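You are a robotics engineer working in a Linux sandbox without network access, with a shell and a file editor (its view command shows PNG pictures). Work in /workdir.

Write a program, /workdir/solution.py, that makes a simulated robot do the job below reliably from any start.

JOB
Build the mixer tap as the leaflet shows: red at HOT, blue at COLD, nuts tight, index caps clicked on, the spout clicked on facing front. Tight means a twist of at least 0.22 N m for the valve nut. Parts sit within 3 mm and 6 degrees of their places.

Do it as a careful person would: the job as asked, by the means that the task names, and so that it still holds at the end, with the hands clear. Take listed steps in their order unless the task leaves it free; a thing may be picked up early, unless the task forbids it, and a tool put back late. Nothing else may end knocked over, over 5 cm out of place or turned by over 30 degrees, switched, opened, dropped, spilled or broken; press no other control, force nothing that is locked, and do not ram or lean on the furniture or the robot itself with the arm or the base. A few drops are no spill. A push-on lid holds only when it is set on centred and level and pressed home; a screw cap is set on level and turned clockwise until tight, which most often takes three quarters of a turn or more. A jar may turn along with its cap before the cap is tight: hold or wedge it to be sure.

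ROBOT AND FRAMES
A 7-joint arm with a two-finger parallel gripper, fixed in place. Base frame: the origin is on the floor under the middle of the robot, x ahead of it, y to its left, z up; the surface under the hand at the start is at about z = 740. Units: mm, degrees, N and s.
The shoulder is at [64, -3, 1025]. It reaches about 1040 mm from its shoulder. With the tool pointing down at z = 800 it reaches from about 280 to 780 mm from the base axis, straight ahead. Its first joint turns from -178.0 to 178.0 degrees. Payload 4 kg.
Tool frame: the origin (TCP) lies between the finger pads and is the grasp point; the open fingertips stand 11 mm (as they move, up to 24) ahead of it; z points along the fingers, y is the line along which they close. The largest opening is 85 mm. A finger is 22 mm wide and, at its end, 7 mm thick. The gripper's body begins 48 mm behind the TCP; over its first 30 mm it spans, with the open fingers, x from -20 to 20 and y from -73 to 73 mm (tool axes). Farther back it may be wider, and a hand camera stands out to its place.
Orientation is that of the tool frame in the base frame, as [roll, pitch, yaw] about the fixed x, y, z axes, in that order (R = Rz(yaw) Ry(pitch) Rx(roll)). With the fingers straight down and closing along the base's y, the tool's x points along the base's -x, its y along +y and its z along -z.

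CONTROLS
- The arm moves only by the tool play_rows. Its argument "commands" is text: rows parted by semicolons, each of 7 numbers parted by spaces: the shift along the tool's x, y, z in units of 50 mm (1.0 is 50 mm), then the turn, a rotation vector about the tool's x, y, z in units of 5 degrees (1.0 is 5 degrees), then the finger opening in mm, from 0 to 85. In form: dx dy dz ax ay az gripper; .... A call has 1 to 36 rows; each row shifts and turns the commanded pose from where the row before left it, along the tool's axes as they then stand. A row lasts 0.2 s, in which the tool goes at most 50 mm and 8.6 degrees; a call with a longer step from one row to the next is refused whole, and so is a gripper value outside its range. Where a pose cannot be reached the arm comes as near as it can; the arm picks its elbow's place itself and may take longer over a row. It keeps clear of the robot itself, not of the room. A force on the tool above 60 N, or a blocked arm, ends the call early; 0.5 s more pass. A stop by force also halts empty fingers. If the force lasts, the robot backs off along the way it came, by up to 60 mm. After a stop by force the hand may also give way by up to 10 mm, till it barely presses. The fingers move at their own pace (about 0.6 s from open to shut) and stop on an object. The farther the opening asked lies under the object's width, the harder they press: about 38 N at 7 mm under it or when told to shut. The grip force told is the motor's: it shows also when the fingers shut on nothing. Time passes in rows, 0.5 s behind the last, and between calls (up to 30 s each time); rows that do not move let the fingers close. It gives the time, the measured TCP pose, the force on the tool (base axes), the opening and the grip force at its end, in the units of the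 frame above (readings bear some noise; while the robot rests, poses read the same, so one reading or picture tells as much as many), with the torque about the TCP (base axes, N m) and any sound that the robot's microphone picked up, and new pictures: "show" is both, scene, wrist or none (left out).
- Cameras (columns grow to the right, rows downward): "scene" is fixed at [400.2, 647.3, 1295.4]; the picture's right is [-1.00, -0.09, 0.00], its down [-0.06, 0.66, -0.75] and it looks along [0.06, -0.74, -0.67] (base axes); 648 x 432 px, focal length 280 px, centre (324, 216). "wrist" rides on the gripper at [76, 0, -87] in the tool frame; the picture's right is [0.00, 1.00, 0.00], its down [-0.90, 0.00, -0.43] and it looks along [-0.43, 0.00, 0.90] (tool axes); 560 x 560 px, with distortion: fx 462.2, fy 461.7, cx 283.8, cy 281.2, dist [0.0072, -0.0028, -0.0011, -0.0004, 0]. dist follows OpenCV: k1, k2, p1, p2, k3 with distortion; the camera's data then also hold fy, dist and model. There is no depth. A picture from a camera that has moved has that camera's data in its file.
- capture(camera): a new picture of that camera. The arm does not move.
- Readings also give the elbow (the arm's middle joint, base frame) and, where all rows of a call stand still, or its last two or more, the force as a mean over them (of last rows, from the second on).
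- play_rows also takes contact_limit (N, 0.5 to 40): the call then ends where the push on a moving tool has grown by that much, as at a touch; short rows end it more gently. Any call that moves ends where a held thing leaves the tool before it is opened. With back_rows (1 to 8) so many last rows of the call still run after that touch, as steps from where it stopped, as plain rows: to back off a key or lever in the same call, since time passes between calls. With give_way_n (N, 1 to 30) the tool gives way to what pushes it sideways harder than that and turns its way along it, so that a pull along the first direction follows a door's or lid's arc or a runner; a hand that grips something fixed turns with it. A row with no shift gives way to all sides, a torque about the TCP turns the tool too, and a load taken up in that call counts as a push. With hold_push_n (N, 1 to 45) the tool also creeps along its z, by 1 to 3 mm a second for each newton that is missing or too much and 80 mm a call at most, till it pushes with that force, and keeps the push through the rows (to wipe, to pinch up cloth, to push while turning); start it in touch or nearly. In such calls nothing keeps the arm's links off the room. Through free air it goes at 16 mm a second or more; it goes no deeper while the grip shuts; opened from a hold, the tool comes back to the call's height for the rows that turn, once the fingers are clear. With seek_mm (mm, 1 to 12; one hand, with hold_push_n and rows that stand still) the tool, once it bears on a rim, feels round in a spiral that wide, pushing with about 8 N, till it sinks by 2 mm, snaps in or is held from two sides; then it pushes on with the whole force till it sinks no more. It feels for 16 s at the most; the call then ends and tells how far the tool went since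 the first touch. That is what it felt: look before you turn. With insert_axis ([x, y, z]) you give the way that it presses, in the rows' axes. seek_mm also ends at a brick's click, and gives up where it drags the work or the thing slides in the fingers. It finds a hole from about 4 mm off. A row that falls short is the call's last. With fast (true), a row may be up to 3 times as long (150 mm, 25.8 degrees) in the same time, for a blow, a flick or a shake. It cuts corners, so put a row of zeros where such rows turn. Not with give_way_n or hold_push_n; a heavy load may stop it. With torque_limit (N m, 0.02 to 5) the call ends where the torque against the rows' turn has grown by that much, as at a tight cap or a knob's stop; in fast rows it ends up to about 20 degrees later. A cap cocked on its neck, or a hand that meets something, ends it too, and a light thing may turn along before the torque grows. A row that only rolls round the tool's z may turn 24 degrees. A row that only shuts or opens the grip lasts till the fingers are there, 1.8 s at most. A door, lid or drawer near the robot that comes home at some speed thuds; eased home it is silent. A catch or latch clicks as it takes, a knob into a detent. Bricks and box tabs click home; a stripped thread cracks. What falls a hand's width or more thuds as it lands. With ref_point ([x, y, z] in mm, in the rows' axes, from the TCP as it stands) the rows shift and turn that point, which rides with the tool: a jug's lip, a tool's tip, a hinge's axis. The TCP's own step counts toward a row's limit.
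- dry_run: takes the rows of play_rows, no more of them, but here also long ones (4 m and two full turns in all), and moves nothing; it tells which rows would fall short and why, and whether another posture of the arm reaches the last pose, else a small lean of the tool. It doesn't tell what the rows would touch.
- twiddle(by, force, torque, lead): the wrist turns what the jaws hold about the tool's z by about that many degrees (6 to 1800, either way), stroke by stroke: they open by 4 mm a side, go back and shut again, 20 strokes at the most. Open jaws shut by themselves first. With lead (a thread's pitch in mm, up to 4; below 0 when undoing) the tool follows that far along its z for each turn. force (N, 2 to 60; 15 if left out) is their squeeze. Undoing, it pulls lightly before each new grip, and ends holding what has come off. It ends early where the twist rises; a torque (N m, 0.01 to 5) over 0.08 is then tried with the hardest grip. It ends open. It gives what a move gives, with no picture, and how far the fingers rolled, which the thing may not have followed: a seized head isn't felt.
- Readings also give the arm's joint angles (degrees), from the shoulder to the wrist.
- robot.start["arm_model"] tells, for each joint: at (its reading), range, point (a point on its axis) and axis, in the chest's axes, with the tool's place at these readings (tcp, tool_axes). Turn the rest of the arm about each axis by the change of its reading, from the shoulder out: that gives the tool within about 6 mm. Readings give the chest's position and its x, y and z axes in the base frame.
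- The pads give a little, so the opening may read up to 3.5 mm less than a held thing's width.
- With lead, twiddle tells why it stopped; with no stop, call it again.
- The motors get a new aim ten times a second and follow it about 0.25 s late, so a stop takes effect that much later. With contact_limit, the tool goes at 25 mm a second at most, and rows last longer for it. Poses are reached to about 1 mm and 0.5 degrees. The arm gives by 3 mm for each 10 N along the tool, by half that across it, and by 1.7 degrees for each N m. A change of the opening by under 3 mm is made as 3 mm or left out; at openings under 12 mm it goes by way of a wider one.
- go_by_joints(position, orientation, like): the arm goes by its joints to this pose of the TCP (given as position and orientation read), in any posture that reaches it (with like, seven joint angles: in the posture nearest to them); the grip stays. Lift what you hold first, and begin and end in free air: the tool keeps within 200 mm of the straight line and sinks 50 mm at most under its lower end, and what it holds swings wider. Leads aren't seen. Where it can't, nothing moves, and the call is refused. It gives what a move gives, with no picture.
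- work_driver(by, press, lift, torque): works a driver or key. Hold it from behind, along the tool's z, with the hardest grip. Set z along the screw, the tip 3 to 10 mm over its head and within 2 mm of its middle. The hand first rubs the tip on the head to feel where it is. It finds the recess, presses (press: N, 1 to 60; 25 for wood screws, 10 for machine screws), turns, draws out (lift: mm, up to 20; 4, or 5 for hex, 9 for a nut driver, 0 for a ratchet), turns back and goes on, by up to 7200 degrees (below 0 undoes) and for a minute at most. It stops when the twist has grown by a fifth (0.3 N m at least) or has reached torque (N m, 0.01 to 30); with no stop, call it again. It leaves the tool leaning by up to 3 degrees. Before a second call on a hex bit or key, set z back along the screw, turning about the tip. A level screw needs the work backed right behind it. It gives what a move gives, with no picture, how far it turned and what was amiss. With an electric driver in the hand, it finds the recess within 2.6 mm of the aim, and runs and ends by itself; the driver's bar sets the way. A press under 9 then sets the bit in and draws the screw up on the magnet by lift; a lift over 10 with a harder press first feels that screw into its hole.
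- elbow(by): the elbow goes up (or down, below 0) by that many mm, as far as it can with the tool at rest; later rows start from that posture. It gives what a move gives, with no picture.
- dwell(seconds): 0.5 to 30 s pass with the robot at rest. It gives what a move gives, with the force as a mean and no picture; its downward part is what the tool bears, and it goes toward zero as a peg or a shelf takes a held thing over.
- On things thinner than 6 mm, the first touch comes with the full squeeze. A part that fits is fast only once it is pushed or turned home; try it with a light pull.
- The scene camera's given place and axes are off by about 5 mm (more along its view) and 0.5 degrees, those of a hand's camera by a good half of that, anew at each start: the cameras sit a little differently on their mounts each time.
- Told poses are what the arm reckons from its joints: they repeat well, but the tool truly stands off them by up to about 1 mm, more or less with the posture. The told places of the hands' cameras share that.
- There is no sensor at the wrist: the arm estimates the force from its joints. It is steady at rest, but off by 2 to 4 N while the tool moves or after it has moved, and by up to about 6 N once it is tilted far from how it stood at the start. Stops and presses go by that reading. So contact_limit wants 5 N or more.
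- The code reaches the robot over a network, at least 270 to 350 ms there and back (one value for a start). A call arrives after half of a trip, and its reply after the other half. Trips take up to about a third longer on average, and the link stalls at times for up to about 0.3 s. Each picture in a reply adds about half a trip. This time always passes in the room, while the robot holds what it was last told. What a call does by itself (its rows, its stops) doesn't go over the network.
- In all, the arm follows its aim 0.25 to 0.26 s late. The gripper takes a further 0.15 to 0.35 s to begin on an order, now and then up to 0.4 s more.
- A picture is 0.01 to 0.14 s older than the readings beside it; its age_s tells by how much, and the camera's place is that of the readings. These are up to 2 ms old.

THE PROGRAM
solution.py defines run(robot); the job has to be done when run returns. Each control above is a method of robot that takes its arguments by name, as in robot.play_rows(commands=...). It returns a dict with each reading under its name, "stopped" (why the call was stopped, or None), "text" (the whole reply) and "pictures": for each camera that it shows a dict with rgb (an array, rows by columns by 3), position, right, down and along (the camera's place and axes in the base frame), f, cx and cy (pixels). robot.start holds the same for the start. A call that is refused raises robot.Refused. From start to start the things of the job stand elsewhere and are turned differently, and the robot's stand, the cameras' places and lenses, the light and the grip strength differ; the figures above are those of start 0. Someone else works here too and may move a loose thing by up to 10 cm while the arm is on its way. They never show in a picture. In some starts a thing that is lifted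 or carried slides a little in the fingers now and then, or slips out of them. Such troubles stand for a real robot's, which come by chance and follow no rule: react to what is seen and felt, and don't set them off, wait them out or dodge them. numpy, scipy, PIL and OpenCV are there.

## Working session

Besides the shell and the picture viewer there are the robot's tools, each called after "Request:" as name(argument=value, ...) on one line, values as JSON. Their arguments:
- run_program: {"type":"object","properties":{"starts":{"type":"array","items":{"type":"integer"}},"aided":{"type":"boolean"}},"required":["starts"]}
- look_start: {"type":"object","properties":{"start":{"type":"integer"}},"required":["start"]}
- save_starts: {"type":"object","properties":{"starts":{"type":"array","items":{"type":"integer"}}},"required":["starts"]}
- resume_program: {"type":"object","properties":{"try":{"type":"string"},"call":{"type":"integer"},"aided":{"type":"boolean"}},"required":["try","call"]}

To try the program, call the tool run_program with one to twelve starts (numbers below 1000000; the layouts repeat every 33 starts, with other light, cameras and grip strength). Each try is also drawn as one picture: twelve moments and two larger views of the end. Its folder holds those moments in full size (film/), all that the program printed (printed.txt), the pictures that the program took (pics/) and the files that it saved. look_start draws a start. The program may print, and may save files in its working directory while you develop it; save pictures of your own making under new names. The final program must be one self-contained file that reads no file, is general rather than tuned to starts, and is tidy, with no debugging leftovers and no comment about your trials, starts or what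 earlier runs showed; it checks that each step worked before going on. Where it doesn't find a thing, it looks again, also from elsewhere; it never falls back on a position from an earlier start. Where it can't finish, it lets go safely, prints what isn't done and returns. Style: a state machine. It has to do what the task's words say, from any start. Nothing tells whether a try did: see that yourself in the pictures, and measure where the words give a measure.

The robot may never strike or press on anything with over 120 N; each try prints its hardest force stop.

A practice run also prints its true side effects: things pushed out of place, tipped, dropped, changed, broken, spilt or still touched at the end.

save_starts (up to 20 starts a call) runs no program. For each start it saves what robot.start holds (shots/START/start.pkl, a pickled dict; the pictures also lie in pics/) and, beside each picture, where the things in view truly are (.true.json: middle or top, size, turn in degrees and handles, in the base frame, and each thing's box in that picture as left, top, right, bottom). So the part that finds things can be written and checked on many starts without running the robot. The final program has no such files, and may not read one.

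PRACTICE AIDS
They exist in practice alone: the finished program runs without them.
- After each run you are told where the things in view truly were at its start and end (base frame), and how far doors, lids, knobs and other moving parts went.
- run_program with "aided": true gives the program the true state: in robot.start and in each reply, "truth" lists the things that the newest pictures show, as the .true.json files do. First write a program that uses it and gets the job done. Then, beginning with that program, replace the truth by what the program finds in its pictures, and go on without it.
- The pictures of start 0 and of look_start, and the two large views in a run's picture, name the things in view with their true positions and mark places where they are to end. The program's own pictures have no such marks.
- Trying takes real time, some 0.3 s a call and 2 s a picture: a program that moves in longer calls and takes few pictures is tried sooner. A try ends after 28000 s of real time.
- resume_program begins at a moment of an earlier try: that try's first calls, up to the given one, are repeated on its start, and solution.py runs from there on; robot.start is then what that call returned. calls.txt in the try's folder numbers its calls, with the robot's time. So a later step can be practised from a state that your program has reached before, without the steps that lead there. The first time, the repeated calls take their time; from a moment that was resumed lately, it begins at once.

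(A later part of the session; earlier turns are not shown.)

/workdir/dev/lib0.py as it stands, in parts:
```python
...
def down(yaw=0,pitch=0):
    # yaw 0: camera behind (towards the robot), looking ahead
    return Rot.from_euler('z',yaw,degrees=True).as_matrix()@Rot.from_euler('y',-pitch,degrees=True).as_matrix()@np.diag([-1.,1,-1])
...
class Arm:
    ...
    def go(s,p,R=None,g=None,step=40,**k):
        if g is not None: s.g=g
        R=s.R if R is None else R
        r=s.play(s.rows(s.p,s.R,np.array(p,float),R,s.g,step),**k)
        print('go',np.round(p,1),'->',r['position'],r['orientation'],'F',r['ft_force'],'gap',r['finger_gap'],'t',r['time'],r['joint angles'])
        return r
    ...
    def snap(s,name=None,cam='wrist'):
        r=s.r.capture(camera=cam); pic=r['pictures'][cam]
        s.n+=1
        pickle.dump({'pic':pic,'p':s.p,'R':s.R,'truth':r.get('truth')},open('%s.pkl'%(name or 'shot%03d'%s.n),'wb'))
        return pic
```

Request:
run_program(starts=[0], aided=true)

```text
start 0: the program ran to its end; ended at 101 s after 71 calls; force stops 0; side effects: none; picture: runs/005_start0/film.png
truly, at the start (base frame, mm): red valve middle [458.0, 119.0, 771.0], turned -128.0 degrees; valve shroud middle [424.0, 226.0, 753.0], turned 11.0 degrees; cross handle middle [429.0, 372.0, 750.0], turned 91.0 degrees; blue valve middle [471.0, -58.0, 771.0], turned -66.0 degrees; valve shroud middle [702.0, -152.0, 753.0], turned 119.0 degrees; cross handle middle [531.0, -302.0, 750.0], turned -68.0 degrees; bearing ring middle [502.0, 372.0, 744.0], turned 25.0 degrees; spout collar middle [677.0, -292.0, 747.0], turned 158.0 degrees; valve nut middle [706.0, 217.0, 748.0], turned -81.0 degrees; red index cap middle [592.0, 324.0,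 747.0], turned 133.0 degrees; valve nut middle [625.0, -183.0, 748.0], turned -113.0 degrees; blue index cap middle [534.0, -125.0, 747.0], turned -47.0 degrees; swan neck spout middle [725.0, 4.0, 838.0], turned -180.0 degrees
truly, at the end (base frame, mm): red valve middle [458.0, 119.0, 771.0], turned -128.0 degrees; valve shroud middle [424.0, 226.0, 753.0], turned 11.0 degrees; cross handle middle [429.0, 372.0, 750.0], turned 91.0 degrees; blue valve middle [471.0, -58.0, 771.0], turned -66.0 degrees; valve shroud middle [702.0, -152.0, 753.0], turned 119.0 degrees; cross handle middle [531.0, -302.0, 750.0], turned -68.0 degrees; bearing ring middle [502.0, 372.0, 744.0], turned 25.0 degrees; spout collar middle [677.0, -292.0, 747.0], turned 158.0 degrees; valve nut middle [706.0, 217.0, 748.0], turned -81.0 degrees; red index cap middle [592.0, 324.0, 747.0], turned 133.0 degrees; valve nut middle [625.0, -183.0, 748.0], turned -113.0 degrees; blue index cap middle [534.0, -125.0, 747.0], turned -47.0 degrees; swan neck spout middle [725.0, 4.0, 838.0], turned -180.0 degrees; leaflet middle [880.0, 187.0, 873.0], turned -93.0 degrees
179.8] F [0.0, -1.4, -1.9] gap 85.0 t 63.4 [-16.8, 21.9, -23.5, 90.0, 8.8, 69.7, 171.6]
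go [ 677 -292  900] -> [655.4, -256.7, 913.4] [-179.7, 0.0, 180.0] F [1.0, -0.4, -0.6] gap 85.0 t 67.3 [-41.6, 76.5, -99.6, 44.7, 87.3, 106.2, 175.4]
go [ 679.9 -292.   797.7] -> [679.8, -291.9, 797.8] [179.7, 9.9, -180.0] F [1.1, -0.2, -1.6] gap 85.0 t 69.1 [-50.3, 87.6, -98.9, 57.3, 93.7, 88.9, 173.1]
go [ 677 -292  900] -> [679.2, -291.8, 807.3] [-180.0, 6.4, 179.5] F [2.6, 0.0, 0.3] gap 85.0 t 70.6 [-47.1, 85.9, -97.9, 51.4, 92.3, 92.3, 175.2]
go [ 708.1 -292.   806.8] -> [679.2, -291.6, 807.7] [-180.0, 6.4, 179.6] F [2.4, -0.8, 1.3] gap 85.0 t 72.3 [-47.2, 85.9, -97.9, 51.5, 92.3, 92.3, 175.1]
go [ 677 -292  900] -> [678.6, -292.6, 810.9] [-180.0, 6.4, 179.6] F [1.0, 0.9, -2.1] gap 85.0 t 73.8 [-46.9, 87.0, -101.5, 51.4, 95.4, 94.5, 175.3]
go [ 550    0 1000] -> [549.4, -0.3, 1000.7] [-179.8, 0.1, -179.9] F [-0.5, 0.3, -0.4] gap 85.0 t 76.6 [-36.7, 59.5, -96.4, 78.7, 61.0, 101.3, 133.5]
go [593.5 -20.  928.8] -> [594.6, -19.1, 928.6] [179.9, -0.4, 179.6] F [-0.6, -1.0, -1.0] gap 85.0 t 78.1 [-35.1, 66.9, -91.2, 75.7, 67.4, 96.9, 137.4]
go [627.9 125.  866.5] -> [627.8, 123.6, 866.9] [179.9, 0.1, -180.0] F [-0.5, 0.3, -0.2] gap 85.0 t 81.1 [-17.0, 72.3, -85.7, 69.9, 71.9, 92.0, 127.4]
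go [627.9  25.  866.5] -> [627.4, 26.1, 866.7] [179.9, 0.1, -180.0] F [1.2, -1.6, -0.8] gap 85.0 t 83.8 [-28.1, 72.4, -87.0, 73.3, 72.3, 92.1, 135.0]
go [627.9 -75.  866.5] -> [628.9, -75.0, 865.9] [179.7, 0.1, -179.9] F [0.2, 0.0, 0.9] gap 85.0 t 85.7 [-37.7, 73.3, -87.8, 71.8, 73.3, 93.0, 145.9]
go [571.8 125.  866. ] -> [571.3, 124.8, 865.1] [-179.7, 35.0, -179.6] F [2.2, -0.3, 0.0] gap 85.0 t 88.1 [-26.2, 67.2, -85.6, 120.3, 107.8, 78.5, 80.9]
go [571.8  25.  866. ] -> [571.3, 24.4, 866.0] [-179.9, 34.8, 180.0] F [1.3, -0.4, -0.6] gap 85.0 t 90.0 [-43.6, 68.1, -88.2, 124.1, 108.5, 72.3, 91.9]
go [576.1   4.  960.2] -> [576.5, 4.2, 961.2] [-179.8, 35.1, 180.0] F [2.5, -1.3, -0.1] gap 85.0 t 92.1 [-50.1, 60.0, -99.3, 116.6, 93.0, 72.7, 105.5]
go [ 550    0 1050] -> [550.1, -0.6, 1049.9] [179.5, 0.0, -179.9] F [0.4, -0.4, 0.0] gap 85.0 t 94.3 [-35.8, 54.5, -95.3, 71.7, 56.6, 104.4, 138.1]
go [656.  125.  948.9] -> [631.6, 95.5, 971.8] [-179.8, -19.4, 179.8] F [1.3, -1.7, 0.4] gap 85.0 t 96.8 [2.3, 64.1, -38.5, 21.2, 28.9, 117.4, 162.7]
go [656.   25.  988.9] -> [632.1, 86.9, 972.6] [-179.8, -19.9, 179.8] F [-0.6, -2.3, -0.7] gap 85.0 t 100.2 [6.7, 62.2, -3.7, 20.1, 0.4, 117.4, 171.0]
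```

```bash
cd /workdir; cat > dev/mont.py <<'E'
import sys,pickle,cv2,numpy as np
def mont(files,out,n=3,scale=1.0,crop=None,rot=False):
    ims=[]
    for f in files:
        if f.endswith('.pkl'): im=pickle.load(open(f,'rb'))['pic']['rgb'][:,:,::-1].copy()
        else: im=cv2.imread(f)
        if crop: im=im[crop[1]:crop[3],crop[0]:crop[2]]
        if rot: im=cv2.rotate(im,cv2.ROTATE_180)
        im=cv2.resize(im,None,fx=scale,fy=scale,interpolation=cv2.INTER_CUBIC if scale>1 else cv2.INTER_AREA)
        cv2.putText(im,f.split('/')[-1][:-4],(5,20),0,0.6,(0,255,255),2)
        ims.append(im)
    while len(ims)%n: ims.append(ims[0]*0)
    cv2.imwrite(out,np.vstack([np.hstack(ims[k:k+n]) for k in range(0,len(ims),n)]))
E
cd dev; python3 -c "
from mont import *
d='../runs/005_start0/'
mont([d+n+s+'.pkl' for s in ('_obl','_top') for n in ('handle','ring','shroud','cap')]+[d+n+'.pkl' for n in ('valve_obl','valve_top','nut_obl','collar_obl')],'../view/a.png',4,1.4,(120,120,440,440),True)
mont([d+n+'.pkl' for n in ('body_a','body_hot','body_mid','side_hot','side_mid','side_spout')],'../view/b.png',3,1.1,None,True)
"; grep -v '^\[' ../runs/005_start0/printed.txt | head -45 | cut -c1-190
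```

```text
go [ 450  200 1000] -> [449.6, 200.6, 1000.3] [179.9, -0.1, 180.0] F [-0.3, 0.2, 0.4] gap 85.0 t 2.6 [30.8, 19.9, 5.4, 90.7, -2.1, 69.5, 154.9]
go [429 372 900] -> [430.3, 370.3, 900.2] [-179.9, 0.3, 179.9] F [1.1, -0.4, -1.7] gap 85.0 t 5.2 [47.9, 36.2, 4.9, 83.2, -3.0, 60.5, 137.4]
go [431.9 372.  799.7] -> [431.5, 372.7, 798.1] [-180.0, 9.8, -179.8] F [1.4, -0.9, 0.3] gap 85.0 t 7.5 [55.2, 41.9, 9.3, 96.7, 1.9, 35.3, 130.1]
go [429 372 900] -> [429.0, 372.1, 900.5] [-179.8, -25.3, 180.0] F [0.0, -0.6, -1.1] gap 85.0 t 9.9 [35.1, 51.6, -3.3, 58.4, -12.4, 90.6, 144.5]
go [460.1 372.  808.8] -> [460.4, 372.6, 809.1] [179.7, -25.6, 179.7] F [1.5, 0.4, 1.7] gap 85.0 t 11.2 [33.0, 61.3, -4.1, 55.2, -11.3, 84.6, 147.2]
go [429 372 900] -> [428.3, 371.8, 899.4] [-179.9, 0.3, -179.6] F [0.4, -0.9, -0.3] gap 85.0 t 13.3 [47.1, 36.2, 3.0, 83.3, -1.7, 60.3, 136.5]
go [502 372 900] -> [501.7, 372.4, 901.0] [179.9, -0.1, 179.9] F [1.8, -0.4, -1.0] gap 85.0 t 15.3 [41.8, 43.1, 3.6, 69.6, -2.8, 67.4, 141.8]
go [504.9 372.  794.7] -> [505.8, 370.8, 793.7] [-179.9, 9.9, 179.8] F [-0.3, -0.8, -2.3] gap 85.0 t 17.4 [47.8, 47.2, 7.8, 85.5, 1.7, 40.4, 135.7]
go [502 372 900] -> [501.5, 371.8, 900.2] [-180.0, -25.2, -179.9] F [0.8, -1.0, 0.0] gap 85.0 t 20.0 [31.1, 62.4, -6.6, 35.3, -8.6, 103.2, 144.4]
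go [533.1 372.  803.8] -> [533.0, 371.9, 803.7] [-180.0, -25.6, -179.9] F [0.6, 0.0, -0.8] gap 85.0 t 21.4 [30.1, 73.9, -6.6, 27.4, -7.3, 100.5, 147.0]
go [502 372 900] -> [501.6, 372.1, 900.3] [179.7, 0.1, -179.9] F [-0.3, -0.9, 0.6] gap 85.0 t 23.7 [38.5, 43.0, -2.8, 70.0, 1.9, 66.7, 138.9]
go [424 226 900] -> [423.3, 226.5, 901.2] [180.0, 0.2, -179.9] F [-1.0, -0.2, -1.0] gap 85.0 t 25.5 [28.1, 25.6, -5.2, 102.7, 3.0, 51.7, 145.4]
go [426.9 226.  804.7] -> [427.0, 225.4, 804.3] [-179.5, 9.6, 179.9] F [0.8, -2.0, -1.1] gap 85.0 t 26.9 [37.9, 32.6, 3.1, 116.4, 10.7, 23.9, 134.9]
go [424 226 900] -> [423.3, 226.0, 899.8] [179.8, -25.0, -179.8] F [0.3, -0.3, -2.4] gap 85.0 t 29.3 [18.7, 41.4, -10.1, 80.3, -4.8, 81.1, 154.3]
go [455.1 226.  813.8] -> [455.5, 225.5, 812.9] [179.8, -25.6, -179.8] F [0.9, -1.0, 0.5] gap 85.0 t 30.9 [17.6, 52.0, -10.1, 76.9, -3.0, 74.8, 156.0]
go [424 226 900] -> [424.0, 226.3, 900.6] [-180.0, 0.1, 179.7] F [-0.3, 0.0, -1.1] gap 85.0 t 33.0 [27.0, 25.8, -6.7, 102.5, 3.7, 51.8, 144.4]
go [592 324 900] -> [591.2, 324.7, 898.9] [-179.7, -0.5, -179.9] F [-1.1, 0.2, -1.3] gap 85.0 t 34.8 [29.0, 50.5, -5.5, 55.4, 4.3, 74.9, 146.4]
go [594.9 324.  796.7] -> [596.1, 323.6, 797.6] [179.7, 10.2, 179.9] F [-0.4, -0.3, -1.0] gap 85.0 t 36.3 [33.1, 51.0, -1.1, 75.5, 8.8, 45.1, 140.4]
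go [592 324 900] -> [591.8, 324.5, 885.3] [-179.8, -20.3, 179.9] F [0.6, -0.6, -1.3] gap 85.0 t 39.1 [26.3, 74.5, -9.1, 9.0, -1.2, 114.4, 149.5]
go [623.1 324.  805.8] -> [593.1, 324.7, 880.9] [-179.9, -20.7, 179.9] F [0.5, -0.6, 1.3] gap 85.0 t 40.1 [26.4, 76.8, -9.1, 4.5, -1.4, 116.9, 149.5]
go [592 324 900] -> [591.7, 323.7, 899.8] [-180.0, 0.0, -180.0] F [-0.4, -0.6, -1.2] gap 85.0 t 42.5 [29.2, 49.9, -4.8, 56.4, 3.8, 73.9, 146.7]
go [458 119 900] -> [458.2, 118.8, 900.1] [179.8, 0.1, -179.9] F [1.1, -0.4, 0.3] gap 85.0 t 44.7 [11.6, 24.4, -6.5, 105.1, 3.2, 50.5, 160.5]
go [452.2 119.  836.9] -> [453.0, 118.6, 836.5] [-179.5, 10.0, 179.9] F [0.0, -1.7, -0.8] gap 85.0 t 45.9 [11.5, 26.8, -10.6, 119.8, 20.3, 26.0, 141.6]
go [458 119 900] -> [458.1, 119.1, 900.4] [179.8, -25.1, -179.9] F [1.0, 0.3, -1.4] gap 85.0 t 48.2 [2.1, 42.2, -18.4, 80.3, 4.3, 83.1, 160.0]
go [489.1 119.  853.8] -> [488.4, 119.2, 853.8] [179.8, -25.7, 180.0] F [0.2, -0.6, 0.5] gap 85.0 t 49.4 [2.6, 49.7, -17.7, 75.0, 5.9, 81.8, 160.7]
go [458 119 900] -> [457.8, 119.0, 899.7] [-179.9, -0.2, -179.9] F [0.3, -1.3, -0.9] gap 85.0 t 51.5 [3.8, 25.6, -17.5, 104.5, 9.6, 51.5, 154.4]
go [706 217 900] -> [706.0, 217.2, 900.4] [180.0, -0.1, -179.8] F [-1.0, 0.2, -0.3] gap 85.0 t 53.8 [15.1, 61.8, -13.8, 32.0, 12.1, 87.0, 157.7]
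go [708.9 217.  799.7] -> [710.0, 217.2, 800.4] [180.0, 10.3, -179.9] F [1.1, -1.7, -1.5] gap 85.0 t 55.4 [12.3, 59.0, -18.2, 59.8, 23.7, 54.8, 147.0]
go [706 217 900] -> [707.5, 216.7, 851.3] [-179.9, -7.8, 180.0] F [1.3, -0.6, -1.0] gap 85.0 t 57.9 [17.2, 78.9, -16.6, 2.3, 14.2, 106.3, 161.6]
go [737.1 217.  808.8] -> [706.4, 217.0, 850.0] [-179.8, -7.7, 180.0] F [0.6, -0.1, -0.1] gap 85.0 t 59.2 [16.7, 77.2, -16.8, 6.7, 14.1, 103.8, 161.0]
go [706 217 900] -> [705.9, 216.1, 898.4] [179.8, -0.6, -180.0] F [-0.4, 0.0, -1.4] gap 85.0 t 60.9 [14.2, 62.5, -17.3, 31.3, 14.9, 87.8, 156.9]
go [ 500    0 1000] -> [499.4, 0.6, 1000.2] [179.7, 0.3, 179.8] F [0.0, -1.4, -1.9] gap 85.0 t 63.4 [-16.8, 21.9, -23.5, 90.0, 8.8, 69.7, 171.6]
go [ 677 -292  900] -> [655.4, -256.7, 913.4] [-179.7, 0.0, 180.0] F [1.0, -0.4, -0.6] gap 85.0 t 67.3 [-41.6, 76.5, -99.6, 44.7, 87.3, 106.2, 175.4]
go [ 679.9 -292.   797.7] -> [679.8, -291.9, 797.8] [179.7, 9.9, -180.0] F [1.1, -0.2, -1.6] gap 85.0 t 69.1 [-50.3, 87.6, -98.9, 57.3, 93.7, 88.9, 173.1]
go [ 677 -292  900] -> [679.2, -291.8, 807.3] [-180.0, 6.4, 179.5] F [2.6, 0.0, 0.3] gap 85.0 t 70.6 [-47.1, 85.9, -97.9, 51.4, 92.3, 92.3, 175.2]
go [ 708.1 -292.   806.8] -> [679.2, -291.6, 807.7] [-180.0, 6.4, 179.6] F [2.4, -0.8, 1.3] gap 85.0 t 72.3 [-47.2, 85.9, -97.9, 51.5, 92.3, 92.3, 175.1]
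go [ 677 -292  900] -> [678.6, -292.6, 810.9] [-180.0, 6.4, 179.6] F [1.0, 0.9, -2.1] gap 85.0 t 73.8 [-46.9, 87.0, -101.5, 51.4, 95.4, 94.5, 175.3]
go [ 550    0 1000] -> [549.4, -0.3, 1000.7] [-179.8, 0.1, -179.9] F [-0.5, 0.3, -0.4] gap 85.0 t 76.6 [-36.7, 59.5, -96.4, 78.7, 61.0, 101.3, 133.5]
go [593.5 -20.  928.8] -> [594.6, -19.1, 928.6] [179.9, -0.4, 179.6] F [-0.6, -1.0, -1.0] gap 85.0 t 78.1 [-35.1, 66.9, -91.2, 75.7, 67.4, 96.9, 137.4]
go [627.9 125.  866.5] -> [627.8, 123.6, 866.9] [179.9, 0.1, -180.0] F [-0.5, 0.3, -0.2] gap 85.0 t 81.1 [-17.0, 72.3, -85.7, 69.9, 71.9, 92.0, 127.4]
go [627.9  25.  866.5] -> [627.4, 26.1, 866.7] [179.9, 0.1, -180.0] F [1.2, -1.6, -0.8] gap 85.0 t 83.8 [-28.1, 72.4, -87.0, 73.3, 72.3, 92.1, 135.0]
go [627.9 -75.  866.5] -> [628.9, -75.0, 865.9] [179.7, 0.1, -179.9] F [0.2, 0.0, 0.9] gap 85.0 t 85.7 [-37.7, 73.3, -87.8, 71.8, 73.3, 93.0, 145.9]
go [571.8 125.  866. ] -> [571.3, 124.8, 865.1] [-179.7, 35.0, -179.6] F [2.2, -0.3, 0.0] gap 85.0 t 88.1 [-26.2, 67.2, -85.6, 120.3, 107.8, 78.5, 80.9]
go [571.8  25.  866. ] -> [571.3, 24.4, 866.0] [-179.9, 34.8, 180.0] F [1.3, -0.4, -0.6] gap 85.0 t 90.0 [-43.6, 68.1, -88.2, 124.1, 108.5, 72.3, 91.9]
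go [576.1   4.  960.2] -> [576.5, 4.2, 961.2] [-179.8, 35.1, 180.0] F [2.5, -1.3, -0.1] gap 85.0 t 92.1 [-50.1, 60.0, -99.3, 116.6, 93.0, 72.7, 105.5]
```

View /workdir/view/a.png

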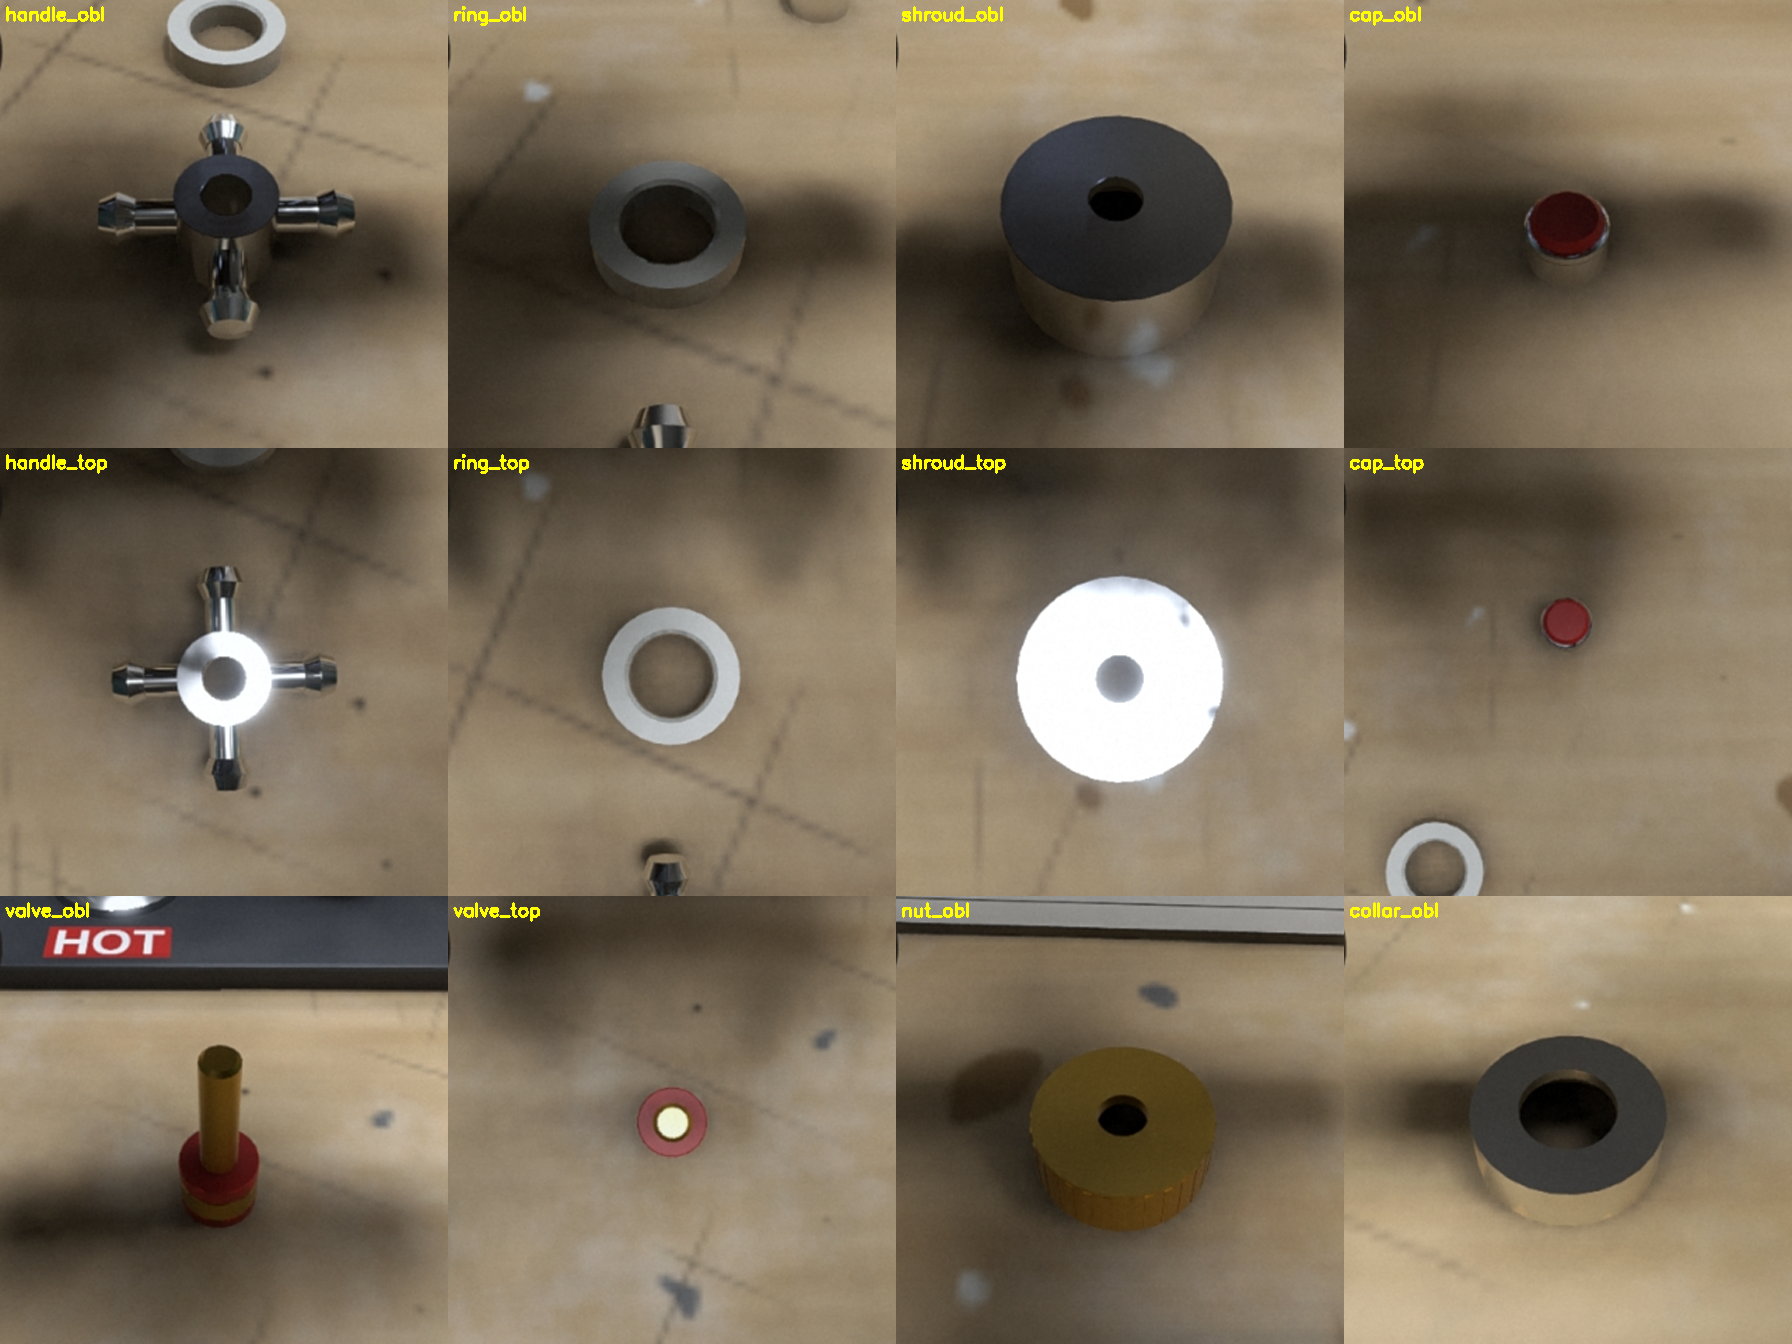

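View /workdir/view/b.png

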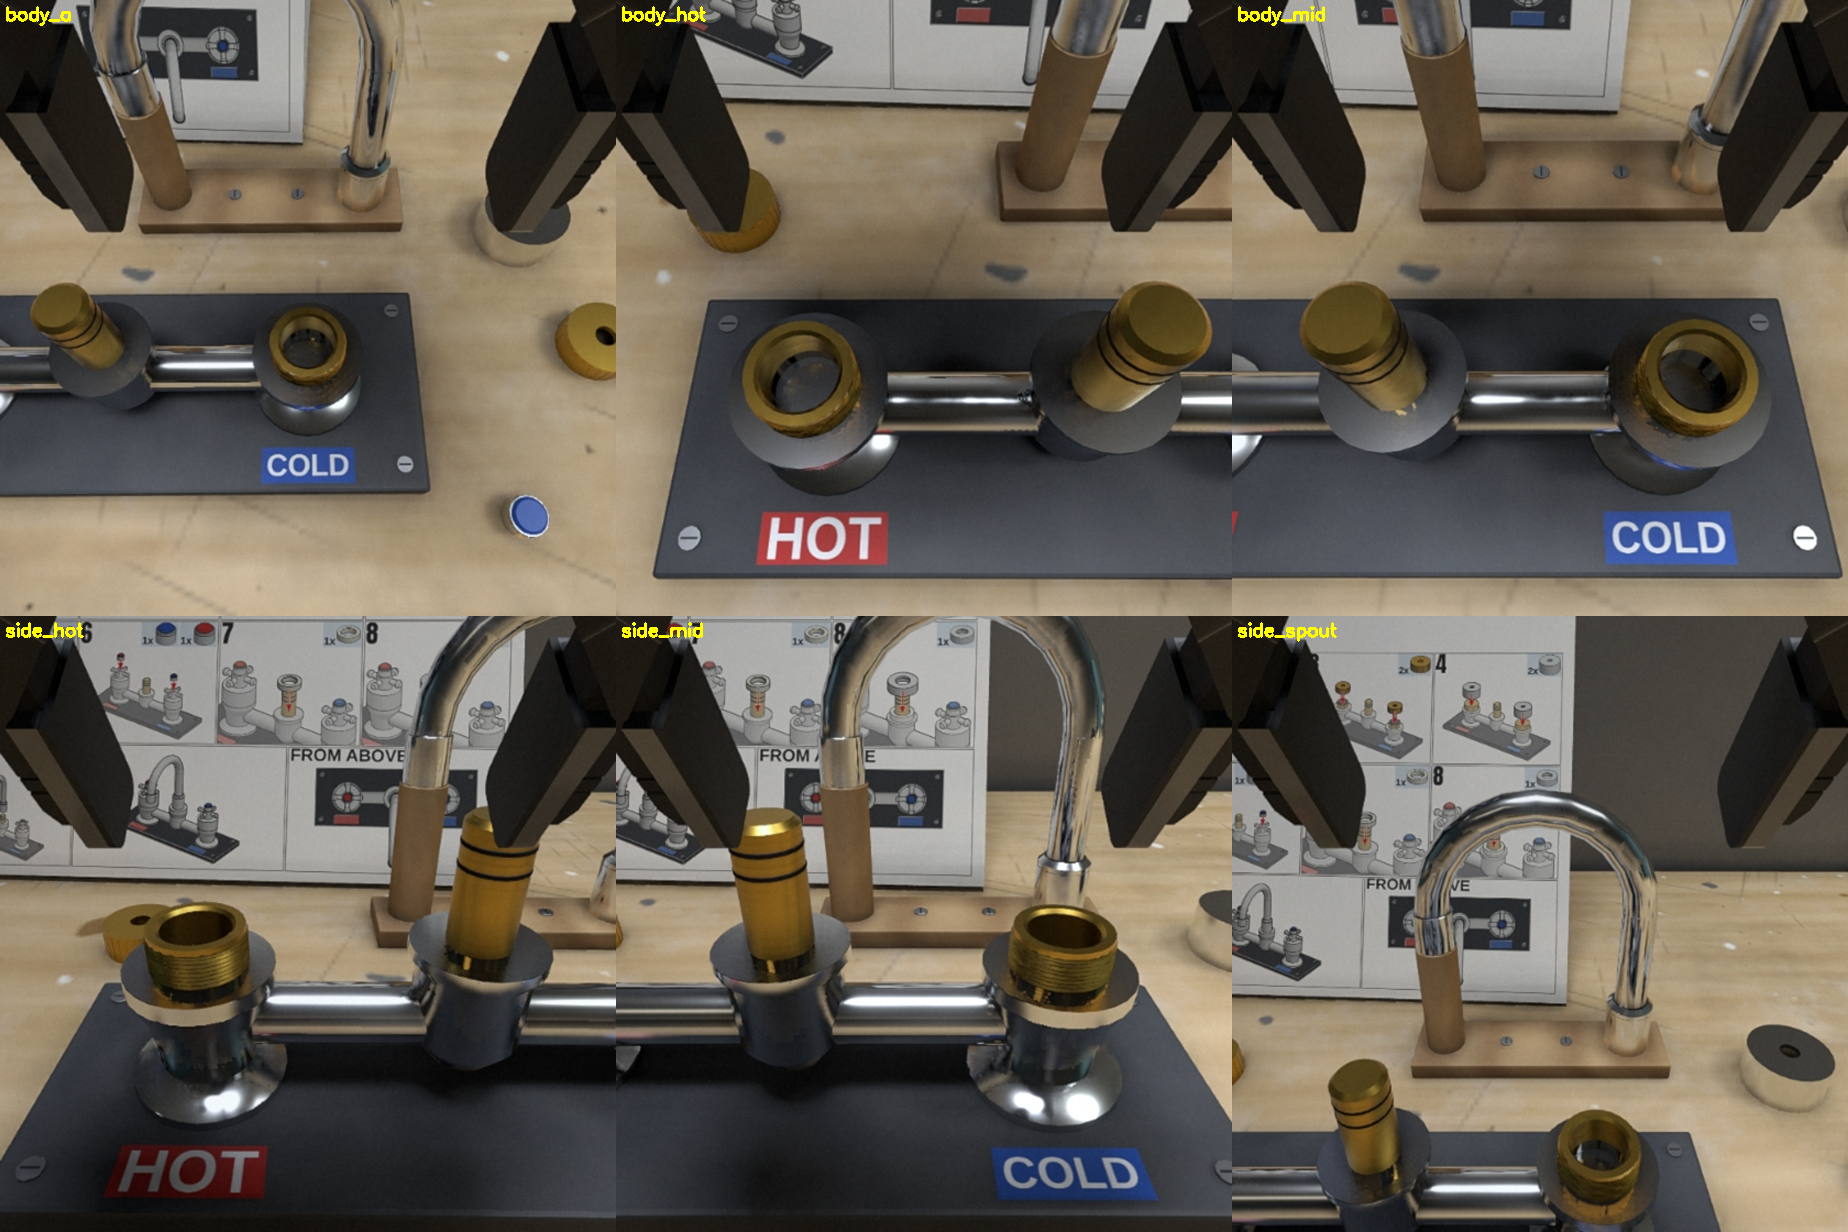

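```bash
cd /workdir/dev; cat > vis0.py <<'E'
import numpy as np, cv2, pickle
from scipy.optimize import least_squares
from scipy.ndimage import map_coordinates
class Cam:
    def __init__(s,pic):
        s.pos=np.array(pic['position'],float); M=np.array([pic['right'],pic['down'],pic['along']],float)
        u,_,v=np.linalg.svd(M); s.M=u@v
        s.f=pic['f']; s.fy=pic.get('fy',s.f); s.cx=pic['cx']; s.cy=pic['cy']; s.d=np.array(pic.get('dist',np.zeros(5)))
        s.rgb=pic['rgb']
    def proj(s,P):
        q=(np.asarray(P,float)-s.pos)@s.M.T; x=q[...,0]/q[...,2]; y=q[...,1]/q[...,2]; r2=x*x+y*y
        k1,k2,p1,p2,k3=s.d; g=1+r2*(k1+r2*(k2+r2*k3))
        return np.stack([s.f*(x*g+2*p1*x*y+p2*(r2+2*x*x))+s.cx, s.fy*(y*g+p1*(r2+2*y*y)+2*p2*x*y)+s.cy],-1)
    def ray(s,uv):
        K=np.array([[s.f,0,s.cx],[0,s.fy,s.cy],[0,0,1]])
        n=cv2.undistortPoints(np.array(uv,float).reshape(-1,1,2),K,s.d).reshape(-1,2)
        return np.c_[n,np.ones(len(n))]@s.M
    def at_z(s,uv,z):
        d=s.ray(uv); return s.pos+d*((z-s.pos[2])/d[:,2])[:,None]
def load(f): return Cam(pickle.load(open(f,'rb'))['pic'])
def plane(c,o,ex,ey,w,h,res):
    a=(np.arange(int(w/res))*res-w/2); b=(np.arange(int(h/res))*res-h/2)
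    P=np.array(o)+a[None,:,None]*np.array(ex)+b[:,None,None]*np.array(ey)
    uv=c.proj(P).astype(np.float32)
    return cv2.remap(c.rgb,uv[...,0],uv[...,1],cv2.INTER_CUBIC)
def circ(x,y,z,r,n=72):
    a=np.linspace(0,2*np.pi,n,endpoint=False); return np.c_[x+r*np.cos(a),y+r*np.sin(a),z+0*a]
def edges(c,P,w):
    uv=c.proj(P); t=np.roll(uv,-1,0)-np.roll(uv,1,0); n=np.c_[t[:,1],-t[:,0]]; n/=np.linalg.norm(n,axis=1)[:,None]
    s=np.arange(-w-1,w+1.01,.25); Q=uv[:,None]+s[None,:,None]*n[:,None]
    im=np.sqrt(cv2.GaussianBlur(c.rgb.astype(np.float32),(0,0),.7))
    v=cv2.remap(im,Q[...,0].astype(np.float32),Q[...,1].astype(np.float32),cv2.INTER_CUBIC)
    g=np.linalg.norm(v[:,8:]-v[:,:-8],axis=2); k=g.argmax(1); return uv+s[4:-4][k][:,None]*n,n,g.max(1)
def fit(cams,p,free=(0,1,2,3),ws=(5,3,2,2)):
    p=np.array(p,float); free=list(free)
    for w in ws:
        E=[edges(c,circ(*p),w) for c in cams]
        def res(x):
            q=p.copy(); q[free]=x
            return np.concatenate([((c.proj(circ(*q))-e)*n).sum(1)*np.minimum(g/1.,1) for c,(e,n,g) in zip(cams,E)])
        r=least_squares(res,p[free],loss='cauchy',f_scale=.5); p[free]=r.x
    return p.round(2),np.median(abs(r.fun)).round(2)
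E
python3 -c "
from vis0 import *
d='../runs/005_start0/'
C={n:load(d+n+'.pkl') for n in ('body_a','body_hot','body_mid','body_cold','side_hot','side_mid','side_spout','top_hot','top_mid')}
def px(x,y,col,row): return [559-(x-col*616)/1.1,559-(y-row*616)/1.1]
def tri(obs):
    A=0;b=0
    for c,uv in obs:
        r=C[c].ray([uv])[0]; r/=np.linalg.norm(r); P=np.eye(3)-np.outer(r,r); A=A+P; b=b+P@C[c].pos
    return np.linalg.solve(A,b).round(1)
print('hot',tri([('body_hot',px(800,370,1,0)),('side_hot',px(195,927,0,1))]))
print('cold',tri([('body_a',px(308,338,0,0)),('body_mid',px(1702,370,2,0)),('side_mid',px(1067,930,1,1))]))
print('spig',tri([('body_a',px(59,308,0,0)),('body_hot',px(1166,320,1,0)),('body_mid',px(1343,320,2,0))]))
print('hot lab',tri([('body_hot',px(822,538,1,0)),('side_hot',px(188,1172,0,1))]))
print('cold lab',tri([('body_a',px(308,465,0,0)),('body_mid',px(1670,537,2,0)),('side_mid',px(1073,1173,1,1))]))
print('screw',tri([('body_a',px(405,464,0,0)),('body_mid',px(1805,538,2,0))]),tri([('body_a',px(391,311,0,0)),('body_mid',px(1759,322,2,0))]))
print('corner',tri([('body_a',px(429,489,0,0)),('body_mid',px(1842,572,2,0))]),tri([('body_a',px(410,293,0,0)),('body_mid',px(1777,299,2,0))]))
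print('standscrew',tri([('body_a',px(235,194,0,0)),('side_mid',px(921,912,1,1)),('side_spout',px(1507,1041,2,1))]),tri([('body_a',px(297,193,0,0)),('side_mid',px(989,912,1,1)),('side_spout',px(1566,1041,2,1))]))
"
```

```text
hot [598.1 158.3 811. ]
cold [598.3 -22.8 811.1]
spig [596.8  68.2 849. ]
hot lab [554.6 158.4 750.9]
cold lab [554.7 -22.6 751.4]
screw [554.5 -70.9 752.2] [639.  -71.  751.5]
corner [543.3 -82.2 750.1] [653.4 -84.5 745.2]
standscrew [723.2  22.  749.1] [723.7 -18.1 749. ]
```

```bash
cd /workdir/dev; cat > m1.py <<'E'
from vis0 import *
d='../runs/005_start0/'
L=lambda *n:[load(d+k+'.pkl') for k in n]
h=L('body_hot','side_hot','top_hot'); c=L('body_a','body_mid','body_cold','side_mid','top_mid'); m=L('body_a','body_hot','body_mid','top_mid')
out=[]
for nm,cs,ps in (('hot',h,[(598.1,158.3,811,11.5),(598.1,158.3,811,15),(598,158.3,796,25)]),('cold',c,[(598.3,-22.5,811,11.5),(598.3,-22.5,811,15),(598,-22,796,25)]),('spig',m,[(597.5,68.2,849,8),(597.5,68.2,846,10.5),(598,68,802,22)]),
  ('shroud',L('shroud_obl','shroud_top'),[(422,224,766,25),(422,224,766,6)]),('ring',L('ring_obl','ring_top'),[(500,370,749,17.5),(500,370,749,12)]),('handle',L('handle_obl','handle_top'),[(427,370,761,11.5),(427,370,761,5.5)]),
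  ('nut',L('nut_obl','nut_top'),[(704,215,756,20.5),(704,215,756,5.5)]),('collar',L('collar_obl','collar_top'),[(675,-294,754,22),(675,-294,754,11)]),('cap',L('cap_obl','cap_top'),[(590,322,754,7),(590,322,751,9.5)]),('valve',L('valve_obl','valve_top'),[(456,117,802,4.5),(456,117,762,11)])):
    F=[]
    for p in ps:
        q,e=fit(cs,p,ws=(4,3,2,2)); print(nm,q,e); F.append(q)
    for cam in cs[:2]:
        uv=cam.proj(np.array(F[0][:3])); S=3; x0,y0=int(uv[0]-90),int(uv[1]-100)
        im=cv2.warpAffine(cam.rgb[:,:,::-1].copy(),np.array([[2.,0,-2*x0],[0,2,-2*y0]]),(360,360),flags=cv2.INTER_CUBIC)
        im=(255*(im/255.)**.7).astype(np.uint8)
        for q in F:
            for u in (cam.proj(circ(*q,n=36))-[x0,y0])*2: cv2.circle(im,tuple(np.round(u).astype(int)),1,(0,255,0),-1)
        out.append(im)
cv2.imwrite('../view/a.png',np.vstack([np.hstack(out[k:k+5]) for k in range(0,20,5)]))
E
python3 m1.py
```

```text
hot [597.4  158.3  810.59  12.13] 0.66
hot [597.1  158.09 812.03  16.42] 0.77
hot [596.61 157.68 799.75  25.15] 0.44
cold [596.76 -22.09 812.51  11.95] 0.7
cold [599.72 -21.05 810.73  14.51] 1.11
cold [596.87 -21.97 799.59  24.91] 0.63
spig [597.15  68.32 850.27   8.47] 0.5
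spig [597.14  68.   847.81  10.39] 0.73
spig [596.92  68.   808.08  21.93] 0.51
shroud [420.91 224.07 765.06  25.31] 0.42
shroud [420.99 224.17 765.82   5.75] 0.22
ring [499.01 370.03 748.32  17.68] 0.24
ring [499.03 370.01 749.74  10.73] 0.26
handle [425.96 370.49 760.72  11.67] 0.28
handle [425.98 370.33 760.63   5.5 ] 0.48
nut [702.53 214.8  755.9   20.41] 0.29
nut [701.89 214.89 757.14   5.38] 0.25
collar [ 674.32 -293.36  753.67   21.83] 0.24
collar [ 673.96 -293.31  754.27   10.97] 0.26
cap [589.71 322.84 752.86   7.72] 0.68
cap [589.85 322.16 751.41   8.54] 0.4
valve [454.91 117.32 801.31   3.97] 0.22
valve [454.66 117.14 759.99  11.2 ] 0.25
```

View /workdir/view/a.png

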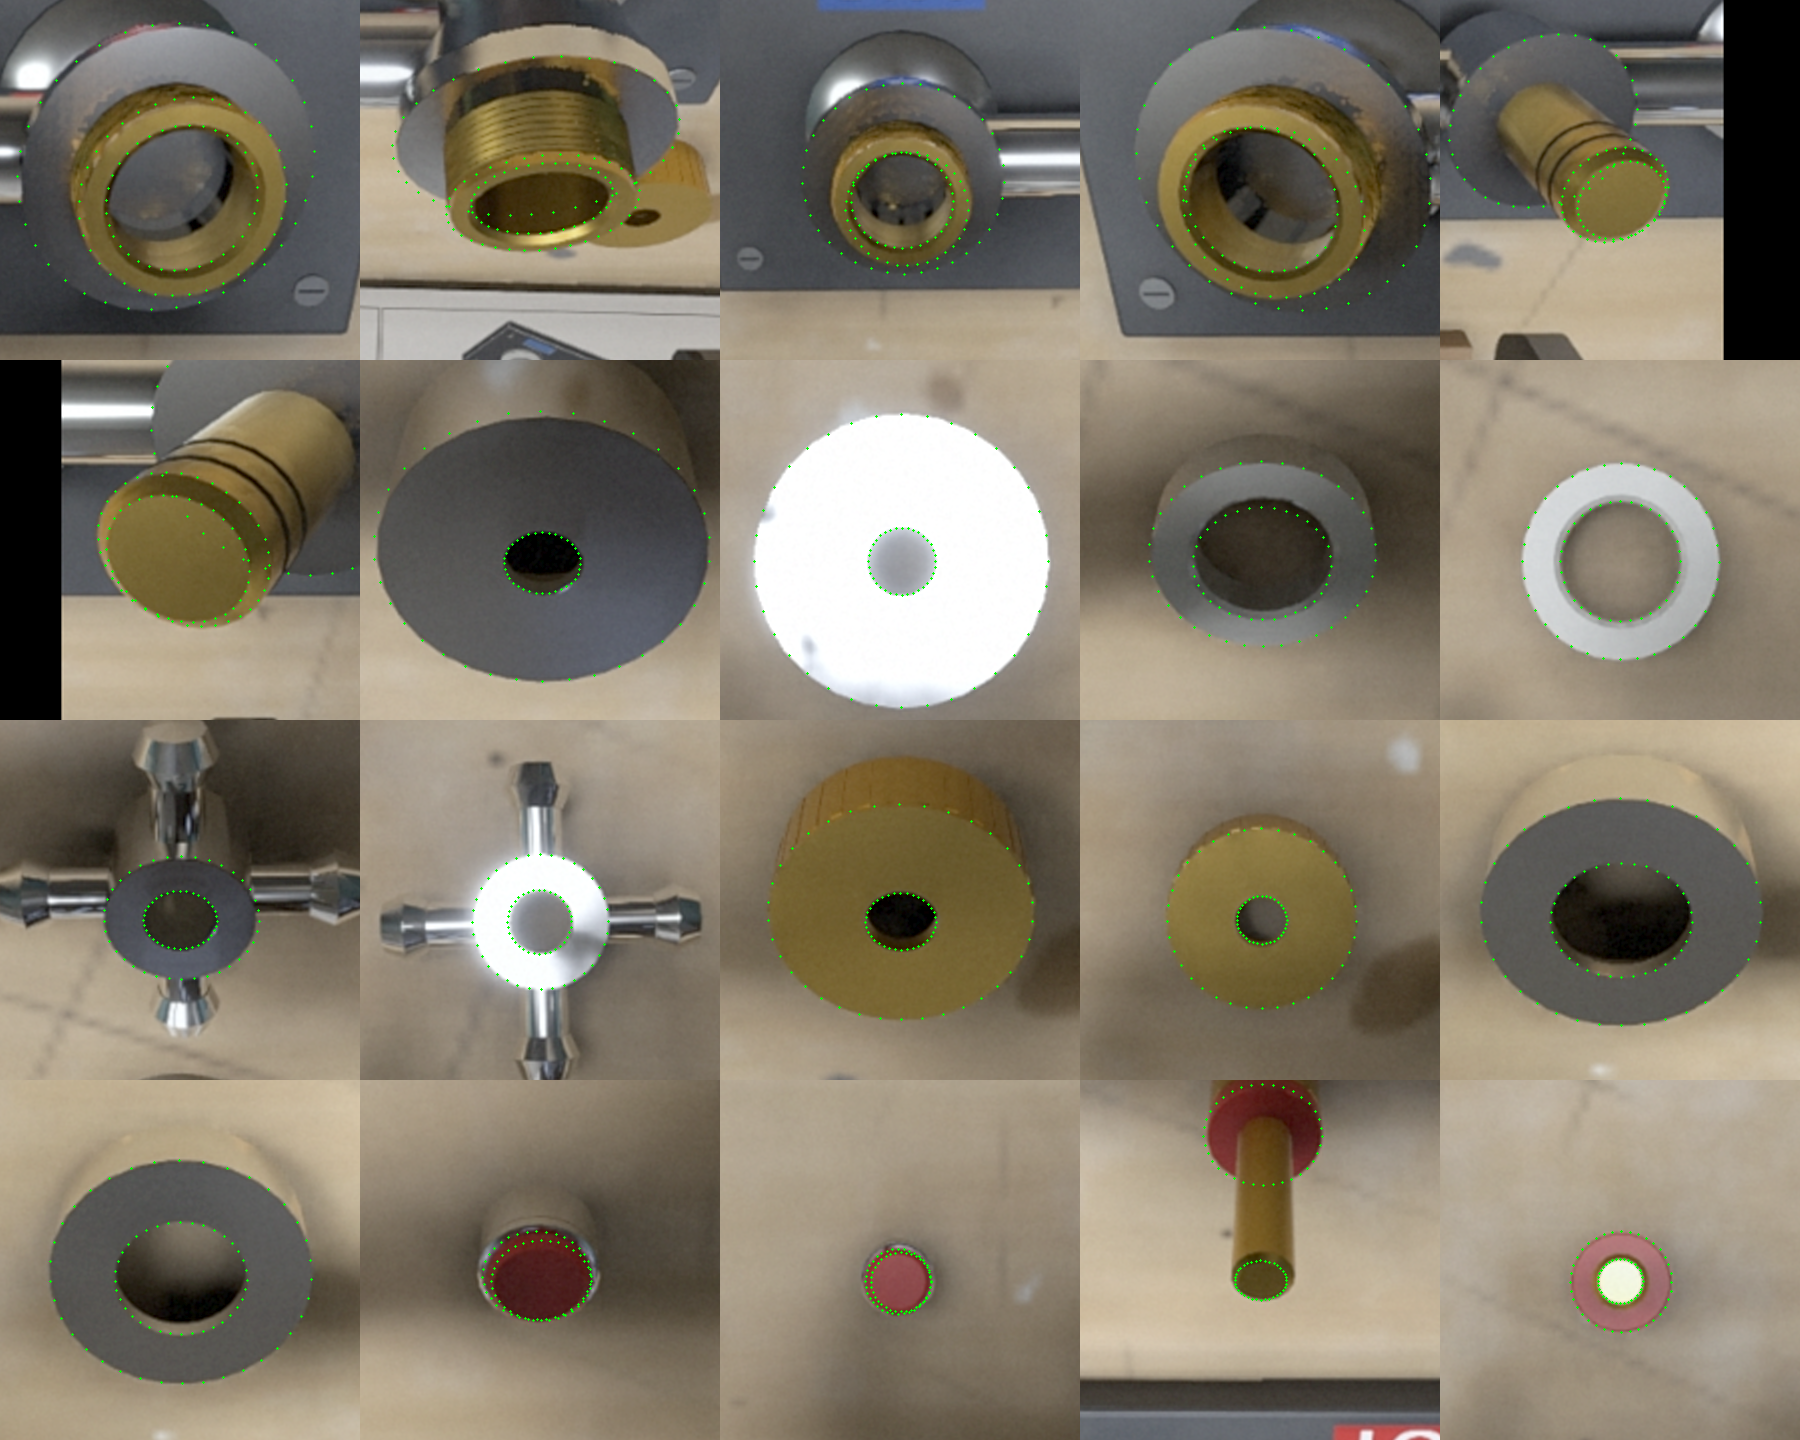

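```bash
cd /workdir; cat >> dev/lib0.py <<'E'
class Kin:
    def __init__(s,st):
        m=st['arm_model']; s.at=np.array(m['at']); A=np.array(st['chest axes']); o=np.array(st['chest position'])
        s.pt=np.array(m['point'])@A+o; s.ax=np.array(m['axis'])@A; s.ax/=np.linalg.norm(s.ax,axis=1)[:,None]
        s.tcp=np.array(m['tcp'])@A+o; s.R0=(np.array(m['tool_axes'])@A).T; s.rng=np.array(m['range'])
    def fk(s,q):
        R=np.eye(3); t=np.zeros(3); P=[];A=[]
        for i in range(7):
            P.append(R@s.pt[i]+t); A.append(R@s.ax[i])
            Ri=cv2.Rodrigues(s.ax[i]*np.radians(q[i]-s.at[i]))[0]
            t=R@(s.pt[i]-Ri@s.pt[i])+t; R=R@Ri
        return R@s.tcp+t,R@s.R0,np.array(P),np.array(A)
    def ik(s,p,R):
        best=None
        az=np.degrees(np.arctan2(p[1],p[0]-60))
        q=np.array([az,40,0,70,0,70,0.]); idx=[0,1,3,4,5,6]
        for it in range(60):
            t,Rq,P,A=s.fk(q); e=np.r_[(p-t)/300,Rot.from_matrix(R@Rq.T).as_rotvec()]
            if np.abs(e).max()<1e-3: return (q+180)%360-180
            J=np.r_[np.cross(A,t-P).T/300,A.T][:,idx]
            d=np.degrees(np.linalg.solve(J.T@J+1e-4*np.eye(6),J.T@e)); q[idx]+=d*min(1,25/np.abs(d).max())
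def eul(R): return [float(v) for v in Rot.from_matrix(R).as_euler('xyz',degrees=True)]
E
cat dev/lib0.py > solution.py; cat >> solution.py <<'E'
import time
def run(robot):
    a=Arm(robot); k=Kin(robot.start); t0=time.time()
    def S(r,tag=''): a.last=r; print(tag,r['time'],r['position'],r['orientation'],r['ft_force'],r['finger_gap'],r['grasp_force'],r['stopped'],'real %.1f'%(time.time()-t0))
    p=np.array([450,0,950.]);R=down(90)
    q=k.ik(p,R); print(q)
    r=robot.go_by_joints(position=p.tolist(),orientation=eul(R),like=q.tolist()); S(r); print(r['text'])
    print('zero rows')
    for i in range(3): S(robot.play_rows(commands='0 0 0 0 0 0 85'))
    print('small x')
    for i in range(8): S(robot.play_rows(commands='0.006 0 0 0 0 0 85'))
    print('small y')
    for i in range(8): S(robot.play_rows(commands='0 0.01 0 0 0 0 85'))
    print('small rot')
    for i in range(5): S(robot.play_rows(commands='0 0 0 0.04 0 0 85'))
    print('big and settle')
    for i in range(2):
        S(robot.play_rows(commands='0.8 0 0 0 0 0 85;0.8 0 0 0 0 0 85'))
        for j in range(2): S(robot.play_rows(commands='0 0 0 0 0 0 85'))
        S(robot.dwell(seconds=1))
        S(robot.play_rows(commands='-0.8 0 0 0 0 0 85;-0.8 0 0 0 0 0 85'))
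        for j in range(2): S(robot.play_rows(commands='0 0 0 0 0 0 85'))
    for g in (85,65,50,35,20,10):
        a.go([400,0,775],down(90),g)
        S(robot.play_rows(commands='0 0 0 0 0 0 %d'%g))
        S(robot.play_rows(commands=';'.join(['0 0 0.02 0 0 0 %d'%g]*30),contact_limit=6),'touch')
        if g==85: print(a.last['text'])
        S(robot.dwell(seconds=0.5))
        a.snap('gap%d'%g)
    a.go([400,0,1000],down(90),85)
    for i,(y,g) in enumerate(((90,85),(135,40),(180,10),(225,85))):
        a.go([430,440,1030],down(y),g); a.snap('scene%d'%i,'scene'); S(a.last)
E
```

```text
(no output)
```

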